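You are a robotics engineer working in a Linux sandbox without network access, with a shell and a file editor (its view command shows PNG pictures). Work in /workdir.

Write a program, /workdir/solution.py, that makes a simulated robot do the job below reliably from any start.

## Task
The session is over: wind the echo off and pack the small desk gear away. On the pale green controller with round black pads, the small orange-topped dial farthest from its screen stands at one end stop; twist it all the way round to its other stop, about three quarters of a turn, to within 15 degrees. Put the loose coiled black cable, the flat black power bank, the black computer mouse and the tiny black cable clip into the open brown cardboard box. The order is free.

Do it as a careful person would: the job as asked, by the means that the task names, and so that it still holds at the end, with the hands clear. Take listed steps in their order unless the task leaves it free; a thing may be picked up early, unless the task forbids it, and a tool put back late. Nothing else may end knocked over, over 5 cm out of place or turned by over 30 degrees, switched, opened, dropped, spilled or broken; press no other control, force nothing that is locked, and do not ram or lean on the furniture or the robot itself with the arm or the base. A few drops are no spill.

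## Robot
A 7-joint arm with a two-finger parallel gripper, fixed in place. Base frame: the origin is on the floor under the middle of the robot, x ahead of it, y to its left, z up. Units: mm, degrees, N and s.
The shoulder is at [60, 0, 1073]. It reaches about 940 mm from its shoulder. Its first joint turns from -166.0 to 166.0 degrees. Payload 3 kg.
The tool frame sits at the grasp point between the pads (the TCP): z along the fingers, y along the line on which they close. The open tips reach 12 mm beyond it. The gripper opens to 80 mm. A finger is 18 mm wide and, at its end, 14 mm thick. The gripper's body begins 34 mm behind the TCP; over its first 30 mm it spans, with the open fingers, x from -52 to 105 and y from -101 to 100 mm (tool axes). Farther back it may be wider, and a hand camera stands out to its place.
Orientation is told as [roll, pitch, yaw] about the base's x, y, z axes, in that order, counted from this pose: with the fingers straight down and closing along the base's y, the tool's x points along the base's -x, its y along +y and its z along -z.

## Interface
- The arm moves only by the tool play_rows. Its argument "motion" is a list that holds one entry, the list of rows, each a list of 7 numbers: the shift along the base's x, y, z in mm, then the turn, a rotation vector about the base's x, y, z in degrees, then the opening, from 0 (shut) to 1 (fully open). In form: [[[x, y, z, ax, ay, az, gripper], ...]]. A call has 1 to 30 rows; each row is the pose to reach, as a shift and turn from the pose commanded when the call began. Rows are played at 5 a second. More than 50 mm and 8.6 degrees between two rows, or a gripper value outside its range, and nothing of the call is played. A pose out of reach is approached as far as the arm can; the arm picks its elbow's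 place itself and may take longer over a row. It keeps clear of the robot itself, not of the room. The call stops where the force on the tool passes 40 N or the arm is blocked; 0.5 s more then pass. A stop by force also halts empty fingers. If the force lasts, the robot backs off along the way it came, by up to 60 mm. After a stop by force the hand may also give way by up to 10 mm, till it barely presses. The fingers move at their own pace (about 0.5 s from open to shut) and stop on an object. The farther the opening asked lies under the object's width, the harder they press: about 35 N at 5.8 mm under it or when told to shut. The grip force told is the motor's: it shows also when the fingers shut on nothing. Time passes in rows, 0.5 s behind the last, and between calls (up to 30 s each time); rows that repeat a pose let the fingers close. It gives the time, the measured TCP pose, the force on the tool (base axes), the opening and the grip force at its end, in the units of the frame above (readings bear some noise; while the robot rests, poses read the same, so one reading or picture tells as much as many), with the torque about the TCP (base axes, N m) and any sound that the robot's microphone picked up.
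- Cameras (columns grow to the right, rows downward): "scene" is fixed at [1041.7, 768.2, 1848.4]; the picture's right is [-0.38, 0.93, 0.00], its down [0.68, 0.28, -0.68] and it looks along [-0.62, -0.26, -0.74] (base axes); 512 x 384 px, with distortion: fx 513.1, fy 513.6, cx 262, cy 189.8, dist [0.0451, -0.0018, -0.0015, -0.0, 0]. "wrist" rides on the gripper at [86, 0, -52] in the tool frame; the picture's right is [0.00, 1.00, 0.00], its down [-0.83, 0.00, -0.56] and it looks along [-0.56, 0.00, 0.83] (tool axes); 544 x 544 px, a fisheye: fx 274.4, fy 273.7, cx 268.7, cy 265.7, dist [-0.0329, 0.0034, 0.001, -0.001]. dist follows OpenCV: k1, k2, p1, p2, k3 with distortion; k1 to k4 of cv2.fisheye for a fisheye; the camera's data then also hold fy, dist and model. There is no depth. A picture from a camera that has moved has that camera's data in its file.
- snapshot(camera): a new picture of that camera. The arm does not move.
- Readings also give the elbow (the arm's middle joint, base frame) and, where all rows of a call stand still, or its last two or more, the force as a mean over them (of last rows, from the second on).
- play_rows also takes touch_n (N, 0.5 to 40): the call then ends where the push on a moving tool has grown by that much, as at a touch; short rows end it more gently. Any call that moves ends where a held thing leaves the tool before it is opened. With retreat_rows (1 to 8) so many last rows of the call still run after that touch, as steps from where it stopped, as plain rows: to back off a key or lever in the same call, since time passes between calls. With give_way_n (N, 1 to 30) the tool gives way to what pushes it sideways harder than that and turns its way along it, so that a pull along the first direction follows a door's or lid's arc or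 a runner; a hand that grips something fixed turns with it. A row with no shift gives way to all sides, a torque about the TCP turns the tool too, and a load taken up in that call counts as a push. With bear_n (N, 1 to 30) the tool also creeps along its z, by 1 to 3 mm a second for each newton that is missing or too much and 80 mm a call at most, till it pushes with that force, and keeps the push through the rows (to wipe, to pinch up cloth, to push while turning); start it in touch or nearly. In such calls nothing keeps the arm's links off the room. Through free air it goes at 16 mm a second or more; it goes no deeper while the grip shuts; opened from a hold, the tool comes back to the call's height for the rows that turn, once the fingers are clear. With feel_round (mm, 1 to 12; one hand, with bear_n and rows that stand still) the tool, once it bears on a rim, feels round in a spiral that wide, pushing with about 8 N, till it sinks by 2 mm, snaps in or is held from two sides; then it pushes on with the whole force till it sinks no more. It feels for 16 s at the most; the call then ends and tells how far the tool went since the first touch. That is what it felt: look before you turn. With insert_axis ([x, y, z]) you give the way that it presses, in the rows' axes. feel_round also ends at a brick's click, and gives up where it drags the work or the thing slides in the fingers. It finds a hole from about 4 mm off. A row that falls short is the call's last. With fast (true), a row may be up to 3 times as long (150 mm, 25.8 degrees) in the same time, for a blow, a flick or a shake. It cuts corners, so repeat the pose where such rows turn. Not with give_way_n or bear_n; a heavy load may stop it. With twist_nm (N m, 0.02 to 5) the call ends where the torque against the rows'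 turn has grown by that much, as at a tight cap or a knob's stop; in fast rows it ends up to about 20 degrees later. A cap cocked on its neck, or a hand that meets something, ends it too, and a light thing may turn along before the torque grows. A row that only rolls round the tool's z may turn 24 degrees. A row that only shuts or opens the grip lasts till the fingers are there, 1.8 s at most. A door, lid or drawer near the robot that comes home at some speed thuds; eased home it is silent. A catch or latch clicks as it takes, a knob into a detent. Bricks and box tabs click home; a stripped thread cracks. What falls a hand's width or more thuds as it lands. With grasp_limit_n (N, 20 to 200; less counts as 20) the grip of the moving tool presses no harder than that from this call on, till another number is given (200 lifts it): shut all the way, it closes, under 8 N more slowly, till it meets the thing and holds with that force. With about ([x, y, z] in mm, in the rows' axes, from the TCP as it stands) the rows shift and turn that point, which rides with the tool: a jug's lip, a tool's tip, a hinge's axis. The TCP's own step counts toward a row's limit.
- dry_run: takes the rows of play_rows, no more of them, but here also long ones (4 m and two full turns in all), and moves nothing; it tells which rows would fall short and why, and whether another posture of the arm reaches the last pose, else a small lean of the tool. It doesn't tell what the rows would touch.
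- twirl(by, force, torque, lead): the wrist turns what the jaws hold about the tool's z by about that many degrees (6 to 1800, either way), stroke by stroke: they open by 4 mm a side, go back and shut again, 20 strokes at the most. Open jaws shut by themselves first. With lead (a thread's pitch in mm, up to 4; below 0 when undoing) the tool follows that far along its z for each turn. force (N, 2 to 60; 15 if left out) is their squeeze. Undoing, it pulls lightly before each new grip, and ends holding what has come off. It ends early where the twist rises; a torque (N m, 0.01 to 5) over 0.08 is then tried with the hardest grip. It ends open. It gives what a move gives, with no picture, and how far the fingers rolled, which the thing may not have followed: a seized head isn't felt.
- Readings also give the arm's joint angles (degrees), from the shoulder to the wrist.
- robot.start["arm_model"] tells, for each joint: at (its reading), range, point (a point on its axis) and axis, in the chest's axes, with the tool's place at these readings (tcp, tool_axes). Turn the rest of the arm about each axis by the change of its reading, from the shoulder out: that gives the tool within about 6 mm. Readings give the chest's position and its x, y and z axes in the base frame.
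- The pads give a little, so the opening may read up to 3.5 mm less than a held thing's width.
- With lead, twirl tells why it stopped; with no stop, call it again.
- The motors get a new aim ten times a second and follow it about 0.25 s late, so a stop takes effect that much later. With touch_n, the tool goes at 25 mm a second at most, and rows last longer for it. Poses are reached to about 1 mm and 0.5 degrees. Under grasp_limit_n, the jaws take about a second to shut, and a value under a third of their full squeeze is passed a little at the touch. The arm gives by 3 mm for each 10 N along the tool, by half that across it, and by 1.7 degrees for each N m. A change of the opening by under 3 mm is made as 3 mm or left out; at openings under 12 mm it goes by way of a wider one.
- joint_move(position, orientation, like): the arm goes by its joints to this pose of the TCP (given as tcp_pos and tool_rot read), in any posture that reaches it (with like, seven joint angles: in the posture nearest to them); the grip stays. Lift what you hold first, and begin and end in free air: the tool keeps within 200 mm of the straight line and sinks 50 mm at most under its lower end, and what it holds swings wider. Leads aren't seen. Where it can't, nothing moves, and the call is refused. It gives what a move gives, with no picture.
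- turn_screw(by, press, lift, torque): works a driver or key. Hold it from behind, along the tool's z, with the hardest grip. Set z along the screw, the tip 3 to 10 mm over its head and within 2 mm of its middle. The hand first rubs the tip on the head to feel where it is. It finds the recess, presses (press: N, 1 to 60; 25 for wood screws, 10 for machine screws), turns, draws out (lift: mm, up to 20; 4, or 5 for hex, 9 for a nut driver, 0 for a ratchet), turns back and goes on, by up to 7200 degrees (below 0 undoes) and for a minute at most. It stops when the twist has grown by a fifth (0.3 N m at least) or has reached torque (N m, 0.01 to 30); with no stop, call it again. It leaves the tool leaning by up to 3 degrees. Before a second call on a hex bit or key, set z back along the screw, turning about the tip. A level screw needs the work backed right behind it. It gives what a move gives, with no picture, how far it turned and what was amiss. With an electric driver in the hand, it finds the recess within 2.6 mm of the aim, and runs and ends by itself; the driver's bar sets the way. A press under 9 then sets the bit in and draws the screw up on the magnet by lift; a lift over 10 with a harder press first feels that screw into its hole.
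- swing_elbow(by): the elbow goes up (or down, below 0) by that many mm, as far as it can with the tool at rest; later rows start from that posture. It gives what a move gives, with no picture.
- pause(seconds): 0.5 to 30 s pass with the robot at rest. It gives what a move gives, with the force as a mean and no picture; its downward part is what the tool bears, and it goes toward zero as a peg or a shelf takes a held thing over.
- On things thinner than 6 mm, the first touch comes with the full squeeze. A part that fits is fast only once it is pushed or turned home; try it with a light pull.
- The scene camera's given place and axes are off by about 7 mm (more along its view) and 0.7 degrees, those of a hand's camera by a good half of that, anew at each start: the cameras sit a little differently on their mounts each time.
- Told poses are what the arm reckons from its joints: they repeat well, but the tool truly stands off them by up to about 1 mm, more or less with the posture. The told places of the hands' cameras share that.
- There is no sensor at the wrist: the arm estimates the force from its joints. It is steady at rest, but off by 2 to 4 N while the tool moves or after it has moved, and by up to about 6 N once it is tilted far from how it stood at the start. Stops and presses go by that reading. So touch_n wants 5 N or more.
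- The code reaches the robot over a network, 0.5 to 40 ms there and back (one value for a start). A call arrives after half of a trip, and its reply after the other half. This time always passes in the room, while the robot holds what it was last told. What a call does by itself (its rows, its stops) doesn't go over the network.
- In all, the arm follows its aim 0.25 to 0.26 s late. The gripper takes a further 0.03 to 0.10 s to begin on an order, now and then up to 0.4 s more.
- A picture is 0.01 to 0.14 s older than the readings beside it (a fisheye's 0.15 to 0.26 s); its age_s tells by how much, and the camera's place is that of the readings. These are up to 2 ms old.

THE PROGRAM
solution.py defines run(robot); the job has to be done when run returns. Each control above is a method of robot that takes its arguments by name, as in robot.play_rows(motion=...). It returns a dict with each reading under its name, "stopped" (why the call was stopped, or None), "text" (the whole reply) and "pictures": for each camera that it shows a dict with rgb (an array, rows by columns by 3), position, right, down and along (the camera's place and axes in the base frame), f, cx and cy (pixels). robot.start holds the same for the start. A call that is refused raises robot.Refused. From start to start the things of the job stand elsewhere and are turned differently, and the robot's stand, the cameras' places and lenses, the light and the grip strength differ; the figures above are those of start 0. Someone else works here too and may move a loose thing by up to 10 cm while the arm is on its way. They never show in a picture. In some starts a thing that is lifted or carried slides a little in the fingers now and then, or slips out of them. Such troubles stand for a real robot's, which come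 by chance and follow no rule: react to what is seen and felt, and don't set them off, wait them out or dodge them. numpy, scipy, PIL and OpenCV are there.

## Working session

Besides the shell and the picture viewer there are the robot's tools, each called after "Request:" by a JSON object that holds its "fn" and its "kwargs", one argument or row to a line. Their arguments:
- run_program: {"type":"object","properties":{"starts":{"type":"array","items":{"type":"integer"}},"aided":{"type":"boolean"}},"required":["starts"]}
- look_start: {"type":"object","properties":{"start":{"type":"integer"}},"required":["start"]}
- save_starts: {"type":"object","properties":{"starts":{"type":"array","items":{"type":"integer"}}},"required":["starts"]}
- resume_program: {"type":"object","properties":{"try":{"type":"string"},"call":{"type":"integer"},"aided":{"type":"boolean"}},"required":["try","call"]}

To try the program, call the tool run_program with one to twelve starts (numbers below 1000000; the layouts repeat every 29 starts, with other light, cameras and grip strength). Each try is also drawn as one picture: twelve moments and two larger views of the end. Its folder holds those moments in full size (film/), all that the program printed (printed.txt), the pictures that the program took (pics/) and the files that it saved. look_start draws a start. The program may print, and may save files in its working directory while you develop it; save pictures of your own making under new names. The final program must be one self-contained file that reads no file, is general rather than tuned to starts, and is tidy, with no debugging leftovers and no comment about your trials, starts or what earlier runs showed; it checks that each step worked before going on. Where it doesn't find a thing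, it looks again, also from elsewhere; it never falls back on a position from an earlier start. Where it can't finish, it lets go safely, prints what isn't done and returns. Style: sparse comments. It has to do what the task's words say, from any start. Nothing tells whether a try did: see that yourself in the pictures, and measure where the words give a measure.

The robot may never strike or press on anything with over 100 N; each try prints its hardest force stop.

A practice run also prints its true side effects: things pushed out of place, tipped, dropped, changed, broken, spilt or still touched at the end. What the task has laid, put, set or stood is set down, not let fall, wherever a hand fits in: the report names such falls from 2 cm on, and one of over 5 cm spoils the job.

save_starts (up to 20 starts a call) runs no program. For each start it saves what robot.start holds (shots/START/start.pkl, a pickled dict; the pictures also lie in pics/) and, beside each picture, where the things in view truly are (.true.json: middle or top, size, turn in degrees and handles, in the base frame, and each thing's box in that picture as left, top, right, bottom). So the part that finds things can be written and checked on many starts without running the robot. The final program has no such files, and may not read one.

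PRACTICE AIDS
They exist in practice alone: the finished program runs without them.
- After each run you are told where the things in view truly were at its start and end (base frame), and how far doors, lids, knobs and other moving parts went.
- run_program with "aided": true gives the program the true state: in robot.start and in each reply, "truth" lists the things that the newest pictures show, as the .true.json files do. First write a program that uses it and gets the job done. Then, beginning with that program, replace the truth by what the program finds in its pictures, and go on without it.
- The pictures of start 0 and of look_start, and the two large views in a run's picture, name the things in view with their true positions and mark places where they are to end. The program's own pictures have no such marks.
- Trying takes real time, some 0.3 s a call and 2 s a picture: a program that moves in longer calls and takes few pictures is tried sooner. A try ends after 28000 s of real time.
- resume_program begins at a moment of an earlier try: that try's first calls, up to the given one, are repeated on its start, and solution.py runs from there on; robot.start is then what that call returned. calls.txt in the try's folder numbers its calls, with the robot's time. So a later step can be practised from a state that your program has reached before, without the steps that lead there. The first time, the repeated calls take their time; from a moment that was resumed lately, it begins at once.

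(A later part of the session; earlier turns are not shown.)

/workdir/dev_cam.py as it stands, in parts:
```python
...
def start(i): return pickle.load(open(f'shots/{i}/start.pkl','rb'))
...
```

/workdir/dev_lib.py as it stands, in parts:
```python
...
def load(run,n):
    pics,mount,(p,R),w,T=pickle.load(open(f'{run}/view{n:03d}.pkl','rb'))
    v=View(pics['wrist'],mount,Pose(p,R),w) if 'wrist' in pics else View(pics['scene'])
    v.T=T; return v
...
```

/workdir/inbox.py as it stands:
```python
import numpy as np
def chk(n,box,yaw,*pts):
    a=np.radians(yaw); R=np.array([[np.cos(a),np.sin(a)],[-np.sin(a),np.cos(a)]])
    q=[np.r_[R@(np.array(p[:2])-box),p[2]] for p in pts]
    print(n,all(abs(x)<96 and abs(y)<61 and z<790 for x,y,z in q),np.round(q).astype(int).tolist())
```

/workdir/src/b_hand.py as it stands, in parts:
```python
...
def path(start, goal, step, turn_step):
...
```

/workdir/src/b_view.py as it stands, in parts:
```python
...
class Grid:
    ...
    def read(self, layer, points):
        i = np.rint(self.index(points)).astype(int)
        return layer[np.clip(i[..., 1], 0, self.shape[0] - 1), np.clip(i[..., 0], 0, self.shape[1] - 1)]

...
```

Request:
{"fn": "run_program", "kwargs": {
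  "starts": [138,139,140,141,142,143,144,148]
}}

```text
start 138: the program ran to its end; ended at 378 s after 169 calls; force stops 0; side effects: none; picture: runs/022_start138/film.png
truly, at the start (base frame, mm): pad controller echo dial middle [586.0, 290.0, 768.0], turned to 270.0 degrees (shut 0.0, open 270.0); coiled cable middle [318.0, 594.0, 747.0], turned 45.0 degrees; tape box middle [166.0, 520.0, 771.0], turned -45.0 degrees; power bank middle [269.0, 676.0, 753.0], turned -28.0 degrees; computer mouse middle [94.0, 715.0, 761.0], turned -135.0 degrees; cable clip middle [0.0, 693.0, 751.0], turned 144.0 degrees; pad controller pad one middle [331.0, 396.0, 762.0], slid to -0.0 (shut 0.0, open 2.0); pad controller pad six middle [383.0, 402.0, 762.0], slid to -0.0 (shut 0.0, open 2.0); pad controller rec key middle [275.0, 363.0, 762.0], slid to -0.0 (shut 0.0, open 2.0); pad controller pad two middle [360.0, 355.0, 762.0], slid to -0.0 (shut 0.0, open 2.0); pad controller stop key middle [290.0, 342.0, 762.0], slid to -0.0 (shut 0.0, open 2.0); pad controller pad eleven middle [406.0, 449.0, 762.0], slid to -0.0 (shut 0.0, open 2.0); pad controller play key middle [305.0, 321.0, 762.0], slid to -0.0 (shut 0.0, open 2.0); pad controller pad seven middle [412.0, 361.0, 762.0], slid to -0.0 (shut 0.0, open 2.0); pad controller pad twelve middle [435.0, 408.0, 762.0], slid to -0.0 (shut 0.0, open 2.0); pad controller undo key middle [319.0, 299.0, 762.0], slid to -0.0 (shut 0.0, open 2.0)
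truly, at the end (base frame, mm): pad controller echo dial middle [586.0, 291.0, 768.0], turned to 0.0 degrees (shut 0.0, open 270.0); coiled cable middle [144.0, 539.0, 751.0], turned -10.0 degrees; tape box middle [168.0, 518.0, 771.0], turned -45.0 degrees; power bank middle [147.0, 539.0, 771.0], turned 45.0 degrees; computer mouse middle [212.0, 468.0, 765.0], turned 134.0 degrees; cable clip middle [200.0, 545.0, 763.0], turned 45.0 degrees; charging pad middle [115.0, 822.0, 745.0], turned -45.0 degrees; midi keyboard middle g key middle [299.0, 875.0, 794.0], turned to -0.0 degrees (shut 0.0, open 3.0); midi keyboard middle a key middle [316.0, 859.0, 794.0], turned to -0.0 degrees (shut 0.0, open 3.0); midi keyboard middle d key middle [246.0, 922.0, 794.0], turned to -0.0 degrees (shut 0.0, open 3.0); computer keyboard up key middle [-72.0, 831.0, 748.0], slid to -0.0 (shut 0.0, open 2.0); computer keyboard right key middle [-84.0, 814.0, 747.0], slid to -0.0 (shut 0.0, open 2.0); midi keyboard middle f key middle [286.0, 898.0, 794.0], turned to -0.0 degrees (shut 0.0, open 3.0); computer keyboard close bracket key middle [-49.0, 867.0, 751.0], slid to -0.0 (shut 0.0, open 2.0); midi keyboard middle e key middle [272.0, 912.0, 794.0], turned to -0.0 degrees (shut 0.0, open 3.0); computer keyboard delete key middle [-37.0, 884.0, 753.0], slid to -0.0 (shut 0.0, open 2.0)
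truly, parts that move: pad controller echo dial turns from 0 (shut) to 270 (open) degrees: 270 at the start, -0 to 270 on the way, 0 at the end; pad controller pad one slides from 0 (shut) to 2 (open) mm: -0 at the start, -0 to -0 on the way, -0 at the end; pad controller pad six slides from 0 (shut) to 2 (open) mm: -0 at the start, -0 to -0 on the way, -0 at the end; pad controller rec key slides from 0 (shut) to 2 (open) mm: -0 at the start, -0 to -0 on the way, -0 at the end; pad controller pad two slides from 0 (shut) to 2 (open) mm: -0 at the start, -0 to -0 on the way, -0 at the end; pad controller stop key slides from 0 (shut) to 2 (open) mm: -0 at the start, -0 to -0 on the way, -0 at the end; pad controller pad eleven slides from 0 (shut) to 2 (open) mm: -0 at the start, -0 to -0 on the way, -0 at the end; pad controller play key slides from 0 (shut) to 2 (open) mm: -0 at the start, -0 to -0 on the way, -0 at the end

start 139: the program ran to its end; ended at 304 s after 136 calls; force stops 0; side effects: none; picture: runs/022_start139/film.png
truly, at the start (base frame, mm): pad controller echo dial middle [656.0, 290.0, 768.0], turned to 270.0 degrees (shut 0.0, open 270.0); coiled cable middle [378.0, 586.0, 747.0], turned 99.0 degrees; tape box middle [237.0, 520.0, 771.0], turned -45.0 degrees; power bank middle [256.0, 683.0, 753.0], turned 34.0 degrees; computer mouse middle [87.0, 671.0, 761.0], turned -165.0 degrees; cable clip middle [414.0, 706.0, 751.0], turned -95.0 degrees; pad controller rec key middle [345.0, 363.0, 762.0], slid to -0.0 (shut 0.0, open 2.0); pad controller stop key middle [360.0, 342.0, 762.0], slid to -0.0 (shut 0.0, open 2.0); pad controller pad one middle [402.0, 396.0, 762.0], slid to -0.0 (shut 0.0, open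 2.0); pad controller play key middle [375.0, 321.0, 762.0], slid to -0.0 (shut 0.0, open 2.0); pad controller pad two middle [430.0, 355.0, 762.0], slid to -0.0 (shut 0.0, open 2.0); pad controller undo key middle [390.0, 299.0, 762.0], slid to -0.0 (shut 0.0, open 2.0); pad controller pad six middle [454.0, 402.0, 762.0], slid to -0.0 (shut 0.0, open 2.0); pad controller save key middle [405.0, 278.0, 762.0], slid to -0.0 (shut 0.0, open 2.0); pad controller roll pad middle [424.0, 290.0, 762.0], slid to -0.0 (shut 0.0, open 2.0); pad controller pad eleven middle [477.0, 449.0, 762.0], slid to -0.0 (shut 0.0, open 2.0)
truly, at the end (base frame, mm): pad controller echo dial middle [656.0, 290.0, 768.0], turned to 0.0 degrees (shut 0.0, open 270.0); coiled cable middle [219.0, 555.0, 751.0], turned -30.0 degrees; tape box middle [235.0, 521.0, 771.0], turned -45.0 degrees; power bank middle [217.0, 542.0, 777.0], turned -105.0 degrees; computer mouse middle [279.0, 473.0, 765.0], turned 134.0 degrees; cable clip middle [214.0, 493.0, 755.0], turned -124.0 degrees; charging pad middle [185.0, 822.0, 745.0], turned -45.0 degrees; computer mouse scroll wheel middle [261.0, 452.0, 771.0], turned to -0.0 degrees (shut 0.0, open 360.0); midi keyboard middle g key middle [370.0, 875.0, 794.0], turned to -0.0 degrees (shut 0.0, open 3.0); midi keyboard middle a key middle [387.0, 859.0, 794.0], turned to -0.0 degrees (shut 0.0, open 3.0); midi keyboard middle d key middle [317.0, 922.0, 794.0], turned to -0.0 degrees (shut 0.0, open 3.0); midi keyboard high d key middle [433.0, 805.0, 794.0], turned to -0.0 degrees (shut 0.0, open 3.0); midi keyboard middle f key middle [357.0, 898.0, 794.0], turned to -0.0 degrees (shut 0.0, open 3.0); midi keyboard middle b key middle [409.0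, 846.0, 794.0], turned to -0.0 degrees (shut 0.0, open 3.0); midi keyboard middle e key middle [343.0, 912.0, 794.0], turned to -0.0 degrees (shut 0.0, open 3.0); midi keyboard high c key middle [424.0, 832.0, 794.0], turned to -0.0 degrees (shut 0.0, open 3.0)
truly, parts that move: pad controller echo dial turns from 0 (shut) to 270 (open) degrees: 270 at the start, -0 to 270 on the way, 0 at the end; pad controller rec key slides from 0 (shut) to 2 (open) mm: -0 at the start, -0 to -0 on the way, -0 at the end; pad controller stop key slides from 0 (shut) to 2 (open) mm: -0 at the start, -0 to -0 on the way, -0 at the end; pad controller pad one slides from 0 (shut) to 2 (open) mm: -0 at the start, -0 to -0 on the way, -0 at the end; pad controller play key slides from 0 (shut) to 2 (open) mm: -0 at the start, -0 to -0 on the way, -0 at the end; pad controller pad two slides from 0 (shut) to 2 (open) mm: -0 at the start, -0 to -0 on the way, -0 at the end; pad controller undo key slides from 0 (shut) to 2 (open) mm: -0 at the start, -0 to -0 on the way, -0 at the end; pad controller pad six slides from 0 (shut) to 2 (open) mm: -0 at the start, -0 to -0 on the way, -0 at the end

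start 140: the program ran to its end; ended at 316 s after 141 calls; force stops 0; side effects: none; picture: runs/022_start140/film.png
truly, at the start (base frame, mm): pad controller echo dial middle [586.0, 290.0, 768.0], turned to 270.0 degrees (shut 0.0, open 270.0); coiled cable middle [318.0, 594.0, 747.0], turned 45.0 degrees; tape box middle [166.0, 520.0, 771.0], turned -45.0 degrees; power bank middle [192.0, 668.0, 753.0], turned 45.0 degrees; computer mouse middle [29.0, 639.0, 761.0], turned 7.0 degrees; cable clip middle [241.0, 801.0, 751.0], turned 71.0 degrees; pad controller rec key middle [275.0, 363.0, 762.0], slid to -0.0 (shut 0.0, open 2.0); computer mouse scroll wheel middle [23.0, 666.0, 767.0], turned to -0.0 degrees (shut 0.0, open 360.0); pad controller stop key middle [290.0, 342.0, 762.0], slid to -0.0 (shut 0.0, open 2.0); pad controller play key middle [305.0, 321.0, 762.0], slid to -0.0 (shut 0.0, open 2.0)
truly, at the end (base frame, mm): pad controller echo dial middle [586.0, 290.0, 768.0], turned to 0.1 degrees (shut 0.0, open 270.0); coiled cable middle [144.0, 538.0, 751.0], turned -15.0 degrees; tape box middle [168.0, 518.0, 771.0], turned -45.0 degrees; power bank middle [143.0, 535.0, 771.0], turned 45.0 degrees; computer mouse middle [210.0, 467.0, 765.0], turned -44.0 degrees; cable clip middle [204.0, 549.0, 761.0], turned 42.0 degrees; charging pad middle [115.0, 822.0, 745.0], turned -45.0 degrees; computer mouse scroll wheel middle [227.0, 488.0, 771.0], turned to -0.0 degrees (shut 0.0, open 360.0); midi keyboard middle g key middle [299.0, 875.0, 794.0], turned to -0.0 degrees (shut 0.0, open 3.0); midi keyboard middle a key middle [316.0, 859.0, 794.0], turned to -0.0 degrees (shut 0.0, open 3.0); midi keyboard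 middle d key middle [246.0, 922.0, 794.0], turned to -0.0 degrees (shut 0.0, open 3.0); computer keyboard up key middle [-72.0, 831.0, 748.0], slid to -0.0 (shut 0.0, open 2.0); computer keyboard right key middle [-84.0, 814.0, 747.0], slid to -0.0 (shut 0.0, open 2.0); computer keyboard close bracket key middle [-49.0, 867.0, 751.0], slid to -0.0 (shut 0.0, open 2.0); midi keyboard middle f key middle [286.0, 898.0, 794.0], turned to -0.0 degrees (shut 0.0, open 3.0); midi keyboard middle e key middle [272.0, 912.0, 794.0], turned to -0.0 degrees (shut 0.0, open 3.0)
truly, parts that move: pad controller echo dial turns from 0 (shut) to 270 (open) degrees: 270 at the start, -0 to 270 on the way, 0.1 at the end; pad controller rec key slides from 0 (shut) to 2 (open) mm: -0 at the start, -0 to -0 on the way, -0 at the end; computer mouse scroll wheel turns from 0 (shut) to 360 (open) degrees: -0 at the start, -0 to -0 on the way, -0 at the end; pad controller stop key slides from 0 (shut) to 2 (open) mm: -0 at the start, -0 to -0 on the way, -0 at the end; pad controller play key slides from 0 (shut) to 2 (open) mm: -0 at the start, -0 to -0 on the way, -0 at the end; pad controller pad eight slides from 0 (shut) to 2 (open) mm: -0 at the start, -0 to -0 on the way, -0 at the end; pad controller pad thirteen slides from 0 (shut) to 2 (open) mm: -0 at the start, -0 to -0 on the way, -0 at the end; pad controller pad seven slides from 0 (shut) to 2 (open) mm: -0 at the start, -0 to -0 on the way, -0 at the end

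start 141: the program ran to its end; ended at 264 s after 123 calls; force stops 0; side effects: none; picture: runs/022_start141/film.png
truly, at the start (base frame, mm): pad controller echo dial middle [550.0, 255.0, 768.0], turned to 270.0 degrees (shut 0.0, open 270.0); coiled cable middle [282.0, 558.0, 747.0], turned 45.0 degrees; tape box middle [131.0, 484.0, 771.0], turned -45.0 degrees; power bank middle [239.0, 658.0, 753.0], turned -31.0 degrees; computer mouse middle [15.0, 704.0, 761.0], turned -133.0 degrees; cable clip middle [176.0, 720.0, 751.0], turned 26.0 degrees; pad controller rec key middle [239.0, 328.0, 762.0], slid to -0.0 (shut 0.0, open 2.0); pad controller stop key middle [254.0, 307.0, 762.0], slid to -0.0 (shut 0.0, open 2.0); pad controller pad one middle [295.0, 361.0, 762.0], slid to -0.0 (shut 0.0, open 2.0); pad controller play key middle [269.0, 285.0, 762.0], slid to -0.0 (shut 0.0, open 2.0); pad controller undo key middle [284.0, 264.0, 762.0], slid to -0.0 (shut 0.0, open 2.0); pad controller pad two middle [324.0, 320.0, 762.0], slid to -0.0 (shut 0.0, open 2.0); pad controller pad six middle [347.0, 367.0, 762.0], slid to -0.0 (shut 0.0, open 2.0); pad controller save key middle [299.0, 243.0, 762.0], slid to -0.0 (shut 0.0, open 2.0); pad controller pad eleven middle [371.0, 414.0, 762.0], slid to -0.0 (shut 0.0, open 2.0); pad controller roll pad middle [318.0, 255.0, 762.0], slid to -0.0 (shut 0.0, open 2.0)
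truly, at the end (base frame, mm): pad controller echo dial middle [550.0, 255.0, 768.0], turned to -0.0 degrees (shut 0.0, open 270.0); coiled cable middle [109.0, 503.0, 751.0], turned -13.0 degrees; tape box middle [132.0, 483.0, 771.0], turned -45.0 degrees; power bank middle [109.0, 502.0, 771.0], turned 45.0 degrees; computer mouse middle [176.0, 434.0, 765.0], turned 133.0 degrees; cable clip middle [166.0, 506.0, 763.0], turned 45.0 degrees; computer mouse scroll wheel middle [158.0, 413.0, 771.0], turned to -0.0 degrees (shut 0.0, open 360.0); pad controller pad one middle [295.0, 361.0, 762.0], slid to -0.0 (shut 0.0, open 2.0); pad controller rec key middle [239.0, 328.0, 762.0], slid to -0.0 (shut 0.0, open 2.0); pad controller stop key middle [254.0, 307.0, 762.0], slid to -0.0 (shut 0.0, open 2.0); pad controller pad eleven middle [371.0, 414.0, 762.0], slid to -0.0 (shut 0.0, open 2.0); pad controller pad six middle [347.0, 367.0, 762.0], slid to -0.0 (shut 0.0, open 2.0); pad controller pad two middle [324.0, 320.0, 762.0], slid to -0.0 (shut 0.0, open 2.0); pad controller play key middle [269.0, 285.0, 762.0], slid to -0.0 (shut 0.0, open 2.0); pad controller pad twelve middle [399.0, 373.0, 762.0], slid to -0.0 (shut 0.0, open 2.0); pad controller undo key middle [284.0, 264.0, 762.0], slid to -0.0 (shut 0.0, open 2.0)
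truly, parts that move: pad controller echo dial turns from 0 (shut) to 270 (open) degrees: 270 at the start, -0 to 270 on the way, -0 at the end; pad controller rec key slides from 0 (shut) to 2 (open) mm: -0 at the start, -0 to -0 on the way, -0 at the end; pad controller stop key slides from 0 (shut) to 2 (open) mm: -0 at the start, -0 to -0 on the way, -0 at the end; pad controller pad one slides from 0 (shut) to 2 (open) mm: -0 at the start, -0 to -0 on the way, -0 at the end; pad controller play key slides from 0 (shut) to 2 (open) mm: -0 at the start, -0 to -0 on the way, -0 at the end; pad controller undo key slides from 0 (shut) to 2 (open) mm: -0 at the start, -0 to -0 on the way, -0 at the end; pad controller pad two slides from 0 (shut) to 2 (open) mm: -0 at the start, -0 to -0 on the way, -0 at the end; pad controller pad six slides from 0 (shut) to 2 (open) mm: -0 at the start, -0 to -0 on the way, -0 at the end

start 142: the program ran to its end; ended at 389 s after 164 calls; force stops 0; side effects: none; picture: runs/022_start142/film.png
truly, at the start (base frame, mm): pad controller echo dial middle [586.0, 291.0, 768.0], turned to 270.0 degrees (shut 0.0, open 270.0); coiled cable middle [298.0, 585.0, 747.0], turned 39.0 degrees; tape box middle [166.0, 520.0, 771.0], turned -45.0 degrees; power bank middle [259.0, 687.0, 753.0], turned -55.0 degrees; computer mouse middle [7.0, 692.0, 761.0], turned 118.0 degrees; cable clip middle [39.0, 798.0, 751.0], turned -49.0 degrees; pad controller rec key middle [275.0, 363.0, 762.0], slid to -0.0 (shut 0.0, open 2.0); pad controller stop key middle [289.0, 342.0, 762.0], slid to -0.0 (shut 0.0, open 2.0); pad controller pad one middle [331.0, 396.0, 762.0], slid to -0.0 (shut 0.0, open 2.0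); pad controller play key middle [304.0, 321.0, 762.0], slid to -0.0 (shut 0.0, open 2.0); pad controller undo key middle [319.0, 299.0, 762.0], slid to -0.0 (shut 0.0, open 2.0); pad controller pad two middle [359.0, 355.0, 762.0], slid to -0.0 (shut 0.0, open 2.0); pad controller pad six middle [383.0, 402.0, 762.0], slid to -0.0 (shut 0.0, open 2.0); pad controller save key middle [334.0, 278.0, 762.0], slid to -0.0 (shut 0.0, open 2.0); pad controller pad eleven middle [406.0, 449.0, 762.0], slid to -0.0 (shut 0.0, open 2.0); pad controller roll pad middle [354.0, 290.0, 762.0], slid to -0.0 (shut 0.0, open 2.0)
truly, at the end (base frame, mm): pad controller echo dial middle [586.0, 291.0, 768.0], turned to 0.0 degrees (shut 0.0, open 270.0); coiled cable middle [179.0, 508.0, 751.0], turned -24.0 degrees; tape box middle [166.0, 520.0, 771.0], turned -45.0 degrees; power bank middle [192.0, 504.0, 771.0], turned 45.0 degrees; computer mouse middle [117.0, 566.0, 765.0], turned 133.0 degrees; cable clip middle [141.0, 491.0, 769.0], turned -44.0 degrees; computer mouse scroll wheel middle [99.0, 545.0, 771.0], turned to -0.0 degrees (shut 0.0, open 360.0); charging pad middle [114.0, 822.0, 745.0], turned -45.0 degrees; computer keyboard up key middle [-73.0, 831.0, 748.0], slid to -0.0 (shut 0.0, open 2.0); computer keyboard right key middle [-84.0, 814.0, 747.0], slid to -0.0 (shut 0.0, open 2.0); midi keyboard middle g key middle [299.0, 875.0, 794.0], turned to -0.0 degrees (shut 0.0, open 3.0); computer keyboard close bracket key middle [-49.0, 867.0, 751.0], slid to -0.0 (shut 0.0, open 2.0); midi keyboard middle a key middle [316.0, 859.0, 794.0], turned to -0.0 degrees (shut 0.0, open 3.0); midi keyboard middle d key middle [246.0, 922.0, 794.0], turned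 to -0.0 degrees (shut 0.0, open 3.0); computer keyboard delete key middle [-37.0, 884.0, 753.0], slid to -0.0 (shut 0.0, open 2.0); midi keyboard middle f key middle [286.0, 898.0, 794.0], turned to -0.0 degrees (shut 0.0, open 3.0)
truly, parts that move: pad controller echo dial turns from 0 (shut) to 270 (open) degrees: 270 at the start, -0 to 270 on the way, 0 at the end; pad controller rec key slides from 0 (shut) to 2 (open) mm: -0 at the start, -0 to -0 on the way, -0 at the end; pad controller stop key slides from 0 (shut) to 2 (open) mm: -0 at the start, -0 to -0 on the way, -0 at the end; pad controller pad one slides from 0 (shut) to 2 (open) mm: -0 at the start, -0 to -0 on the way, -0 at the end; pad controller play key slides from 0 (shut) to 2 (open) mm: -0 at the start, -0 to -0 on the way, -0 at the end; pad controller undo key slides from 0 (shut) to 2 (open) mm: -0 at the start, -0 to -0 on the way, -0 at the end; pad controller pad two slides from 0 (shut) to 2 (open) mm: -0 at the start, -0 to -0 on the way, -0 at the end; pad controller pad six slides from 0 (shut) to 2 (open) mm: -0 at the start, -0 to -0 on the way, -0 at the end

start 143: the program ran to its end; ended at 305 s after 132 calls; force stops 0; side effects: none; picture: runs/022_start143/film.png
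truly, at the start (base frame, mm): pad controller echo dial middle [586.0, 290.0, 768.0], turned to 270.0 degrees (shut 0.0, open 270.0); coiled cable middle [318.0, 594.0, 747.0], turned 45.0 degrees; tape box middle [166.0, 520.0, 771.0], turned -45.0 degrees; power bank middle [274.0, 716.0, 753.0], turned -46.0 degrees; computer mouse middle [42.0, 671.0, 761.0], turned -92.0 degrees; cable clip middle [64.0, 771.0, 751.0], turned -142.0 degrees; pad controller rec key middle [275.0, 363.0, 762.0], slid to -0.0 (shut 0.0, open 2.0); pad controller stop key middle [290.0, 342.0, 762.0], slid to -0.0 (shut 0.0, open 2.0); pad controller play key middle [305.0, 321.0, 762.0], slid to -0.0 (shut 0.0, open 2.0); pad controller undo key middle [319.0, 299.0, 762.0], slid to -0.0 (shut 0.0, open 2.0); pad controller pad one middle [331.0, 396.0, 762.0], slid to -0.0 (shut 0.0, open 2.0); pad controller save key middle [334.0, 278.0, 762.0], slid to -0.0 (shut 0.0, open 2.0); pad controller pad two middle [360.0, 355.0, 762.0], slid to -0.0 (shut 0.0, open 2.0); pad controller roll pad middle [354.0, 290.0, 762.0], slid to -0.0 (shut 0.0, open 2.0); pad controller copy key middle [349.0, 257.0, 762.0], slid to -0.0 (shut 0.0, open 2.0); pad controller pad six middle [383.0, 402.0, 762.0], slid to -0.0 (shut 0.0, open 2.0)
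truly, at the end (base frame, mm): pad controller echo dial middle [586.0, 291.0, 768.0], turned to 0.1 degrees (shut 0.0, open 270.0); coiled cable middle [145.0, 536.0, 751.0], turned -13.0 degrees; tape box middle [168.0, 517.0, 771.0], turned -45.0 degrees; power bank middle [147.0, 540.0, 771.0], turned 45.0 degrees; computer mouse middle [211.0, 468.0, 765.0], turned -43.0 degrees; cable clip middle [111.0, 518.0, 769.0], turned -135.0 degrees; charging pad middle [115.0, 822.0, 745.0], turned -45.0 degrees; computer mouse scroll wheel middle [227.0, 489.0, 771.0], turned to -0.0 degrees (shut 0.0, open 360.0); midi keyboard middle g key middle [299.0, 875.0, 794.0], turned to -0.0 degrees (shut 0.0, open 3.0); midi keyboard middle a key middle [316.0, 859.0, 794.0], turned to -0.0 degrees (shut 0.0, open 3.0); midi keyboard middle d key middle [246.0, 922.0, 794.0], turned to -0.0 degrees (shut 0.0, open 3.0); computer keyboard up key middle [-72.0, 831.0, 748.0], slid to -0.0 (shut 0.0, open 2.0); computer keyboard right key middle [-84.0, 814.0, 747.0], slid to -0.0 (shut 0.0, open 2.0); computer keyboard close bracket key middle [-49.0, 867.0, 751.0], slid to -0.0 (shut 0.0, open 2.0); midi keyboard middle f key middle [286.0, 898.0, 794.0], turned to -0.0 degrees (shut 0.0, open 3.0); midi keyboard middle e key middle [272.0, 912.0, 794.0], turned to -0.0 degrees (shut 0.0, open 3.0)
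truly, parts that move: pad controller echo dial turns from 0 (shut) to 270 (open) degrees: 270 at the start, -0 to 270 on the way, 0.1 at the end; pad controller rec key slides from 0 (shut) to 2 (open) mm: -0 at the start, -0 to -0 on the way, -0 at the end; pad controller stop key slides from 0 (shut) to 2 (open) mm: -0 at the start, -0 to -0 on the way, -0 at the end; pad controller play key slides from 0 (shut) to 2 (open) mm: -0 at the start, -0 to -0 on the way, -0 at the end; pad controller undo key slides from 0 (shut) to 2 (open) mm: -0 at the start, -0 to -0 on the way, -0 at the end; pad controller pad one slides from 0 (shut) to 2 (open) mm: -0 at the start, -0 to -0 on the way, -0 at the end; pad controller save key slides from 0 (shut) to 2 (open) mm: -0 at the start, -0 to -0 on the way, -0 at the end; pad controller pad two slides from 0 (shut) to 2 (open) mm: -0 at the start, -0 to -0 on the way, -0 at the end

start 144: the program ran to its end; ended at 328 s after 140 calls; force stops 0; side effects: none; picture: runs/022_start144/film.png
truly, at the start (base frame, mm): pad controller echo dial middle [515.0, 291.0, 768.0], turned to 270.0 degrees (shut 0.0, open 270.0); coiled cable middle [247.0, 594.0, 747.0], turned 45.0 degrees; tape box middle [95.0, 520.0, 771.0], turned -45.0 degrees; power bank middle [156.0, 665.0, 753.0], turned -45.0 degrees; computer mouse middle [-12.0, 663.0, 761.0], turned 21.0 degrees; cable clip middle [256.0, 690.0, 751.0], turned -161.0 degrees; pad controller pad twelve middle [364.0, 408.0, 762.0], slid to -0.0 (shut 0.0, open 2.0); pad controller pad seven middle [341.0, 361.0, 762.0], slid to -0.0 (shut 0.0, open 2.0); pad controller pad thirteen middle [393.0, 367.0, 762.0], slid to -0.0 (shut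 0.0, open 2.0); pad controller pad six middle [312.0, 402.0, 762.0], slid to -0.0 (shut 0.0, open 2.0); pad controller pad eight middle [369.0, 320.0, 762.0], slid to -0.0 (shut 0.0, open 2.0); pad controller pad eleven middle [335.0, 449.0, 762.0], slid to -0.0 (shut 0.0, open 2.0); pad controller pitch dial middle [462.0, 367.0, 768.0], turned to 100.0 degrees (shut 0.0, open 270.0); pad controller pad two middle [289.0, 355.0, 762.0], slid to -0.0 (shut 0.0, open 2.0); pad controller pad fourteen middle [421.0, 326.0, 762.0], slid to -0.0 (shut 0.0, open 2.0); pad controller pad three middle [317.0, 314.0, 762.0], slid to -0.0 (shut 0.0, open 2.0)
truly, at the end (base frame, mm): pad controller echo dial middle [515.0, 291.0, 768.0], turned to 0.0 degrees (shut 0.0, open 270.0); coiled cable middle [118.0, 493.0, 751.0], turned 99.0 degrees; tape box middle [95.0, 520.0, 771.0], turned -45.0 degrees; power bank middle [117.0, 498.0, 771.0], turned -135.0 degrees; computer mouse middle [51.0, 568.0, 765.0], turned -45.0 degrees; cable clip middle [95.0, 461.0, 769.0], turned -136.0 degrees; computer mouse scroll wheel middle [69.0, 589.0, 771.0], turned to -0.0 degrees (shut 0.0, open 360.0); charging pad middle [44.0, 822.0, 745.0], turned -45.0 degrees; computer keyboard up key middle [-143.0, 831.0, 748.0], slid to -0.0 (shut 0.0, open 2.0); computer keyboard right key middle [-155.0, 814.0, 747.0], slid to -0.0 (shut 0.0, open 2.0); computer keyboard close bracket key middle [-120.0, 867.0, 751.0], slid to -0.0 (shut 0.0, open 2.0); computer keyboard delete key middle [-108.0, 884.0, 753.0], slid to -0.0 (shut 0.0, open 2.0); computer keyboard enter key middle [-140.0, 855.0, 750.0], slid to -0.0 (shut 0.0, open 2.0); computer keyboard slash key middle [-161.0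, 843.0, 748.0], slid to -0.0 (shut 0.0, open 2.0); computer keyboard down key middle [-173.0, 826.0, 747.0], slid to -0.0 (shut 0.0, open 2.0); computer keyboard open bracket key middle [-138.0, 879.0, 751.0], slid to -0.0 (shut 0.0, open 2.0)
truly, parts that move: pad controller echo dial turns from 0 (shut) to 270 (open) degrees: 270 at the start, -0 to 270 on the way, 0 at the end; pad controller pad twelve slides from 0 (shut) to 2 (open) mm: -0 at the start, -0 to -0 on the way, -0 at the end; pad controller pad seven slides from 0 (shut) to 2 (open) mm: -0 at the start, -0 to -0 on the way, -0 at the end; pad controller pad thirteen slides from 0 (shut) to 2 (open) mm: -0 at the start, -0 to -0 on the way, -0 at the end; pad controller pad six slides from 0 (shut) to 2 (open) mm: -0 at the start, -0 to -0 on the way, -0 at the end; pad controller pad eight slides from 0 (shut) to 2 (open) mm: -0 at the start, -0 to -0 on the way, -0 at the end; pad controller pad eleven slides from 0 (shut) to 2 (open) mm: -0 at the start, -0 to -0 on the way, -0 at the end; pad controller pitch dial turns from 0 (shut) to 270 (open) degrees: 100 at the start, 100 to 100 on the way, 100 at the end

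start 148: the program ran to its end; ended at 306 s after 140 calls; force stops 0; side effects: none; picture: runs/022_start148/film.png
truly, at the start (base frame, mm): pad controller echo dial middle [619.0, -209.0, 768.0], turned to 270.0 degrees (shut 0.0, open 270.0); coiled cable middle [650.0, 213.0, 747.0], turned -10.0 degrees; tape box middle [476.0, 308.0, 771.0], turned 96.0 degrees; power bank middle [627.0, 369.0, 753.0], turned -23.0 degrees; computer mouse middle [458.0, 508.0, 761.0], turned 35.0 degrees; cable clip middle [725.0, 428.0, 751.0], turned -94.0 degrees; pad controller pad three middle [497.0, -52.0, 762.0], slid to -0.0 (shut 0.0, open 2.0); pad controller pad two middle [505.0, -3.0, 762.0], slid to -0.0 (shut 0.0, open 2.0); pad controller roll pad middle [455.0, -45.0, 762.0], slid to -0.0 (shut 0.0, open 2.0); pad controller pad seven middle [546.0, -36.0, 762.0], slid to -0.0 (shut 0.0, open 2.0); pad controller undo key middle [437.0, -14.0, 762.0], slid to -0.0 (shut 0.0, open 2.0); pad controller save key middle [433.0, -40.0, 762.0], slid to -0.0 (shut 0.0, open 2.0); pad controller pad four middle [488.0, -102.0, 762.0], slid to -0.0 (shut 0.0, open 2.0); pad controller pad eight middle [538.0, -85.0, 762.0], slid to -0.0 (shut 0.0, open 2.0); pad controller play key middle [442.0, 11.0, 762.0], slid to -0.0 (shut 0.0, open 2.0); pad controller copy key middle [428.0, -66.0, 762.0], slid to -0.0 (shut 0.0, open 2.0)
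truly, at the end (base frame, mm): pad controller echo dial middle [619.0, -209.0, 768.0], turned to 0.0 degrees (shut 0.0, open 270.0); coiled cable middle [473.0, 285.0, 751.0], turned -51.0 degrees; tape box middle [476.0, 308.0, 771.0], turned 96.0 degrees; power bank middle [476.0, 276.0, 771.0], turned 5.0 degrees; computer mouse middle [468.0, 373.0, 765.0], turned 96.0 degrees; cable clip middle [528.0, 265.0, 758.0], turned -72.0 degrees; charging pad middle [662.0, 500.0, 745.0], turned -90.0 degrees; computer mouse scroll wheel middle [441.0, 367.0, 771.0], turned to -0.0 degrees (shut 0.0, open 360.0); computer keyboard up key middle [537.0, 639.0, 748.0], slid to -0.0 (shut 0.0, open 2.0); computer keyboard right key middle [516.0, 635.0, 747.0], slid to -0.0 (shut 0.0, open 2.0); computer keyboard close bracket key middle [578.0, 647.0, 751.0], slid to -0.0 (shut 0.0, open 2.0); computer keyboard delete key middle [599.0, 651.0, 753.0], slid to -0.0 (shut 0.0, open 2.0); computer keyboard enter key middle [556.0, 654.0, 750.0], slid to -0.0 (shut 0.0, open 2.0); computer keyboard slash key middle [533.0, 660.0, 748.0], slid to -0.0 (shut 0.0, open 2.0); computer keyboard down key middle [512.0, 656.0, 747.0], slid to -0.0 (shut 0.0, open 2.0); computer keyboard open bracket key middle [574.0, 668.0, 751.0], slid to -0.0 (shut 0.0, open 2.0)
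truly, parts that move: pad controller echo dial turns from 0 (shut) to 270 (open) degrees: 270 at the start, -0 to 270 on the way, 0 at the end; pad controller pad three slides from 0 (shut) to 2 (open) mm: -0 at the start, -0 to -0 on the way, -0 at the end; pad controller pad two slides from 0 (shut) to 2 (open) mm: -0 at the start, -0 to -0 on the way, -0 at the end; pad controller roll pad slides from 0 (shut) to 2 (open) mm: -0 at the start, -0 to -0 on the way, -0 at the end; pad controller pad seven slides from 0 (shut) to 2 (open) mm: -0 at the start, -0 to -0 on the way, -0 at the end; pad controller undo key slides from 0 (shut) to 2 (open) mm: -0 at the start, -0 to -0 on the way, -0 at the end; pad controller save key slides from 0 (shut) to 2 (open) mm: -0 at the start, -0 to -0 on the way, -0 at the end; pad controller pad four slides from 0 (shut) to 2 (open) mm: -0 at the start, -0 to -0 on the way, -0 at the end
```

```bash
cd /workdir; python - <<'EOF'
import sys; sys.path.insert(0,'/workdir')
from inbox import chk
chk(138,(168,518),-45,(144,539,751),(147,539,771),(212,468,765),(200,545,763))
chk(139,(235,521),-45,(219,555,751),(217,542,777),(279,473,765),(214,493,755))
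chk(140,(168,518),-45,(144,538,751),(143,535,771),(210,467,765),(204,549,761))
chk(141,(132,483),-45,(109,503,751),(109,502,771),(176,434,765),(166,506,763))
chk(142,(166,520),-45,(179,508,751),(192,504,771),(117,566,765),(141,491,769))
chk(143,(168,517),-45,(145,536,751),(147,540,771),(211,468,765),(111,518,769))
chk(144,(95,520),-45,(118,493,751),(117,498,771),(51,568,765),(95,461,769))
chk(148,(476,308),96,(473,285,751),(476,276,771),(468,373,765),(528,265,758))
import cv2,glob,numpy as np
ims=[]
for s in (139,138,142,148):
    f=sorted(glob.glob(f'runs/022_start{s}/pics/*wrist.png'))[-1]
    im=cv2.imread(f); ims.append(cv2.resize((255*(im/255.)**0.55).astype('u1')[20:400,80:460],None,fx=1.4,fy=1.4,interpolation=cv2.INTER_CUBIC))
cv2.imwrite('/tmp/ends.png',np.vstack([np.hstack(ims[:2]),np.hstack(ims[2:])]))
EOF
```

```text
138 True [[-32, -2, 751], [-30, 0, 771], [66, -4, 765], [4, 42, 763]]
139 True [[-35, 13, 751], [-28, 2, 777], [65, -3, 765], [5, -35, 755]]
140 True [[-31, -3, 751], [-30, -6, 771], [66, -6, 765], [4, 47, 761]]
141 True [[-30, -2, 751], [-30, -3, 771], [66, -4, 765], [8, 40, 763]]
142 True [[18, 1, 751], [30, 7, 771], [-67, -2, 765], [3, -38, 769]]
143 True [[-30, -3, 751], [-31, 1, 771], [65, -4, 765], [-41, -40, 769]]
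144 True [[35, -3, 751], [31, 0, 771], [-65, 3, 765], [42, -42, 769]]
148 True [[-23, 5, 751], [-32, 3, 771], [65, 1, 765], [-48, -47, 758]]
```

View /tmp/ends.png

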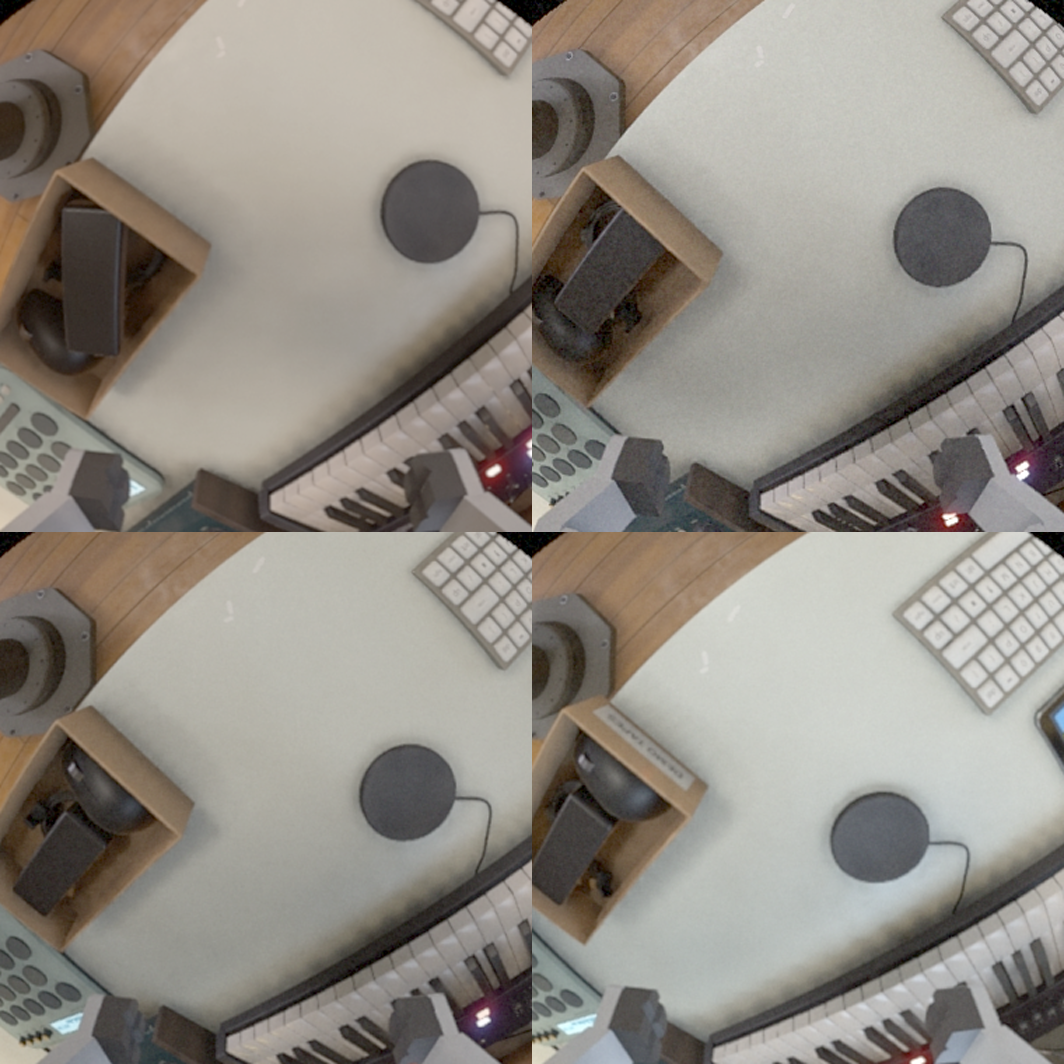

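```bash
cd /workdir && cat > events.py <<'EOF'
import sys,glob,json,numpy as np
for r in sorted(sum((glob.glob(a) for a in sys.argv[1:]),[])):
    fs=sorted(glob.glob(r+'/pics/*wrist.json')); z=[round(json.load(open(f))['position'][2]) for f in fs][9:]
    s=''.join('L' if abs(v-961)<3 else 'S' if abs(v-1041)<3 else 'B' if abs(v-1071)<3 else 'd' if v<885 else '.' for v in z)
    print(r[5:],len(fs),s,'SEARCH' if 'LLLL' in s else '',open(r+'/printed.txt').read().strip()[:80])
EOF
python events.py 'runs/018*' 'runs/02*'
```

```text
018_start116 36 BSS.d..LL.d..L.d..L.d..LBSS  
018_start117 38 BSS.d....LL.d..L.d..Lddd.LBSS  
018_start118 57 BSS.d..LLLLL.ddLLLLL.d..d..LL.d...L.d..L.d..LBSS SEARCH 
018_start119 80 BSS..d.LLLLL.........................................d..L.d...L.d..LBSS SEARCH Not done, mouse: the mouse could not be grasped
018_start120 37 BSS.d...LL.d..L.d..L....LBSS  
018_start121 33 BSS.d..LL.d..Lddd.L.d..L  
020_start122 40 BSS.d...LL.d..L.d..d..L.d..LBSS  
020_start123 39 BSS.d..d..LL.d..L.d..L.d..LBSS  
020_start124 36 BSS.d..LL.d..L.d..L.d..LBSS  
020_start125 40 BSS.d...LL.d..L.d..d..Lddd.LBSS  
020_start126 39 BSS.d...LLL.d..L.d...L.d..LBSS  
020_start127 39 BSS.d...LL.d..L.L.d..LL...LBSS  
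020_start128 37 BSS.d...LL.d..L.d..Lddd.LBSS  
020_start129 39 BSS.d..LL.d..d..L.d..L.d..LBSS  
021_start130 37 BSS.d..LLL.d..L.d..L.d..LBSS  
021_start131 53 BSS.d...LL.d..L.ddLLLLL.ddLLLLL.d..L.dd.LBSS SEARCH 
021_start132 43 BSS.d..LL.d..L.L.d..L.d.LLLLL.dd.L SEARCH 
021_start133 44 BSS.d..LL.d..L.d.LLLLL.d..L.d..LBSS SEARCH 
021_start134 44 BSS.d..LL.d..L.ddLLLLL.d..Lddd.LBSS SEARCH 
021_start135 40 BSS.d...LL.d.ddd.L.d..Lddd.LBSS  
021_start136 46 BSS.d...LLL.d..L.ddLLLLL.d..L.dd.LBSS SEARCH 
021_start137 36 BSS.d..LL.d..L.d..L.d..LBSS  
022_start138 52 BSS.d..LL.d..L.ddLLLLL.d..L.ddLLLLL.d..LBSS SEARCH 
022_start139 38 BSS.d..LL.d..L.L.d..L.dd.LBSS  
022_start140 40 BSS.d...LL.d..d..L.d..Lddd.LBSS  
022_start141 33 BSS.d..LL.d..L.d..L.d..L  
022_start142 47 B...d.....L..dd.LLLL.d..L.d....d...... SEARCH 
022_start143 36 BSS.d..LL.d..L.d..L.d..LBSS  
022_start144 39 BSS.d..d..LL.d..L.d..L.d..LBSS  
022_start148 38 BSS..d..LLL.d..L.d..L.d..LBSS  
```

```bash
cd /workdir && python - <<'EOF'
import glob,json,cv2,numpy as np,re
ims=[]
for r in sorted(glob.glob('runs/02[012]*')):
    fs=sorted(glob.glob(r+'/pics/*wrist.json'))[9:]; z=[round(json.load(open(f))['position'][2]) for f in fs]
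    s=''.join('L' if abs(v-961)<3 else '.' for v in z)
    for m in re.finditer('L{4,}',s):
        k=m.start()-1-(len(m[0])==4)
        im=cv2.imread(fs[k][:-4]+'png'); im=(255*(im/255.)**0.6).astype('u1')[150:480,100:440].copy()
        cv2.putText(im,r[-3:]+' '+fs[k][-14:-11],(5,20),0,0.6,(0,255,255),2); ims.append(im)
while len(ims)%3: ims.append(ims[0]*0)
cv2.imwrite('/tmp/slips.png',np.vstack([np.hstack(ims[i:i+3]) for i in range(0,len(ims),3)]))
EOF
```

```text
(no output)
```

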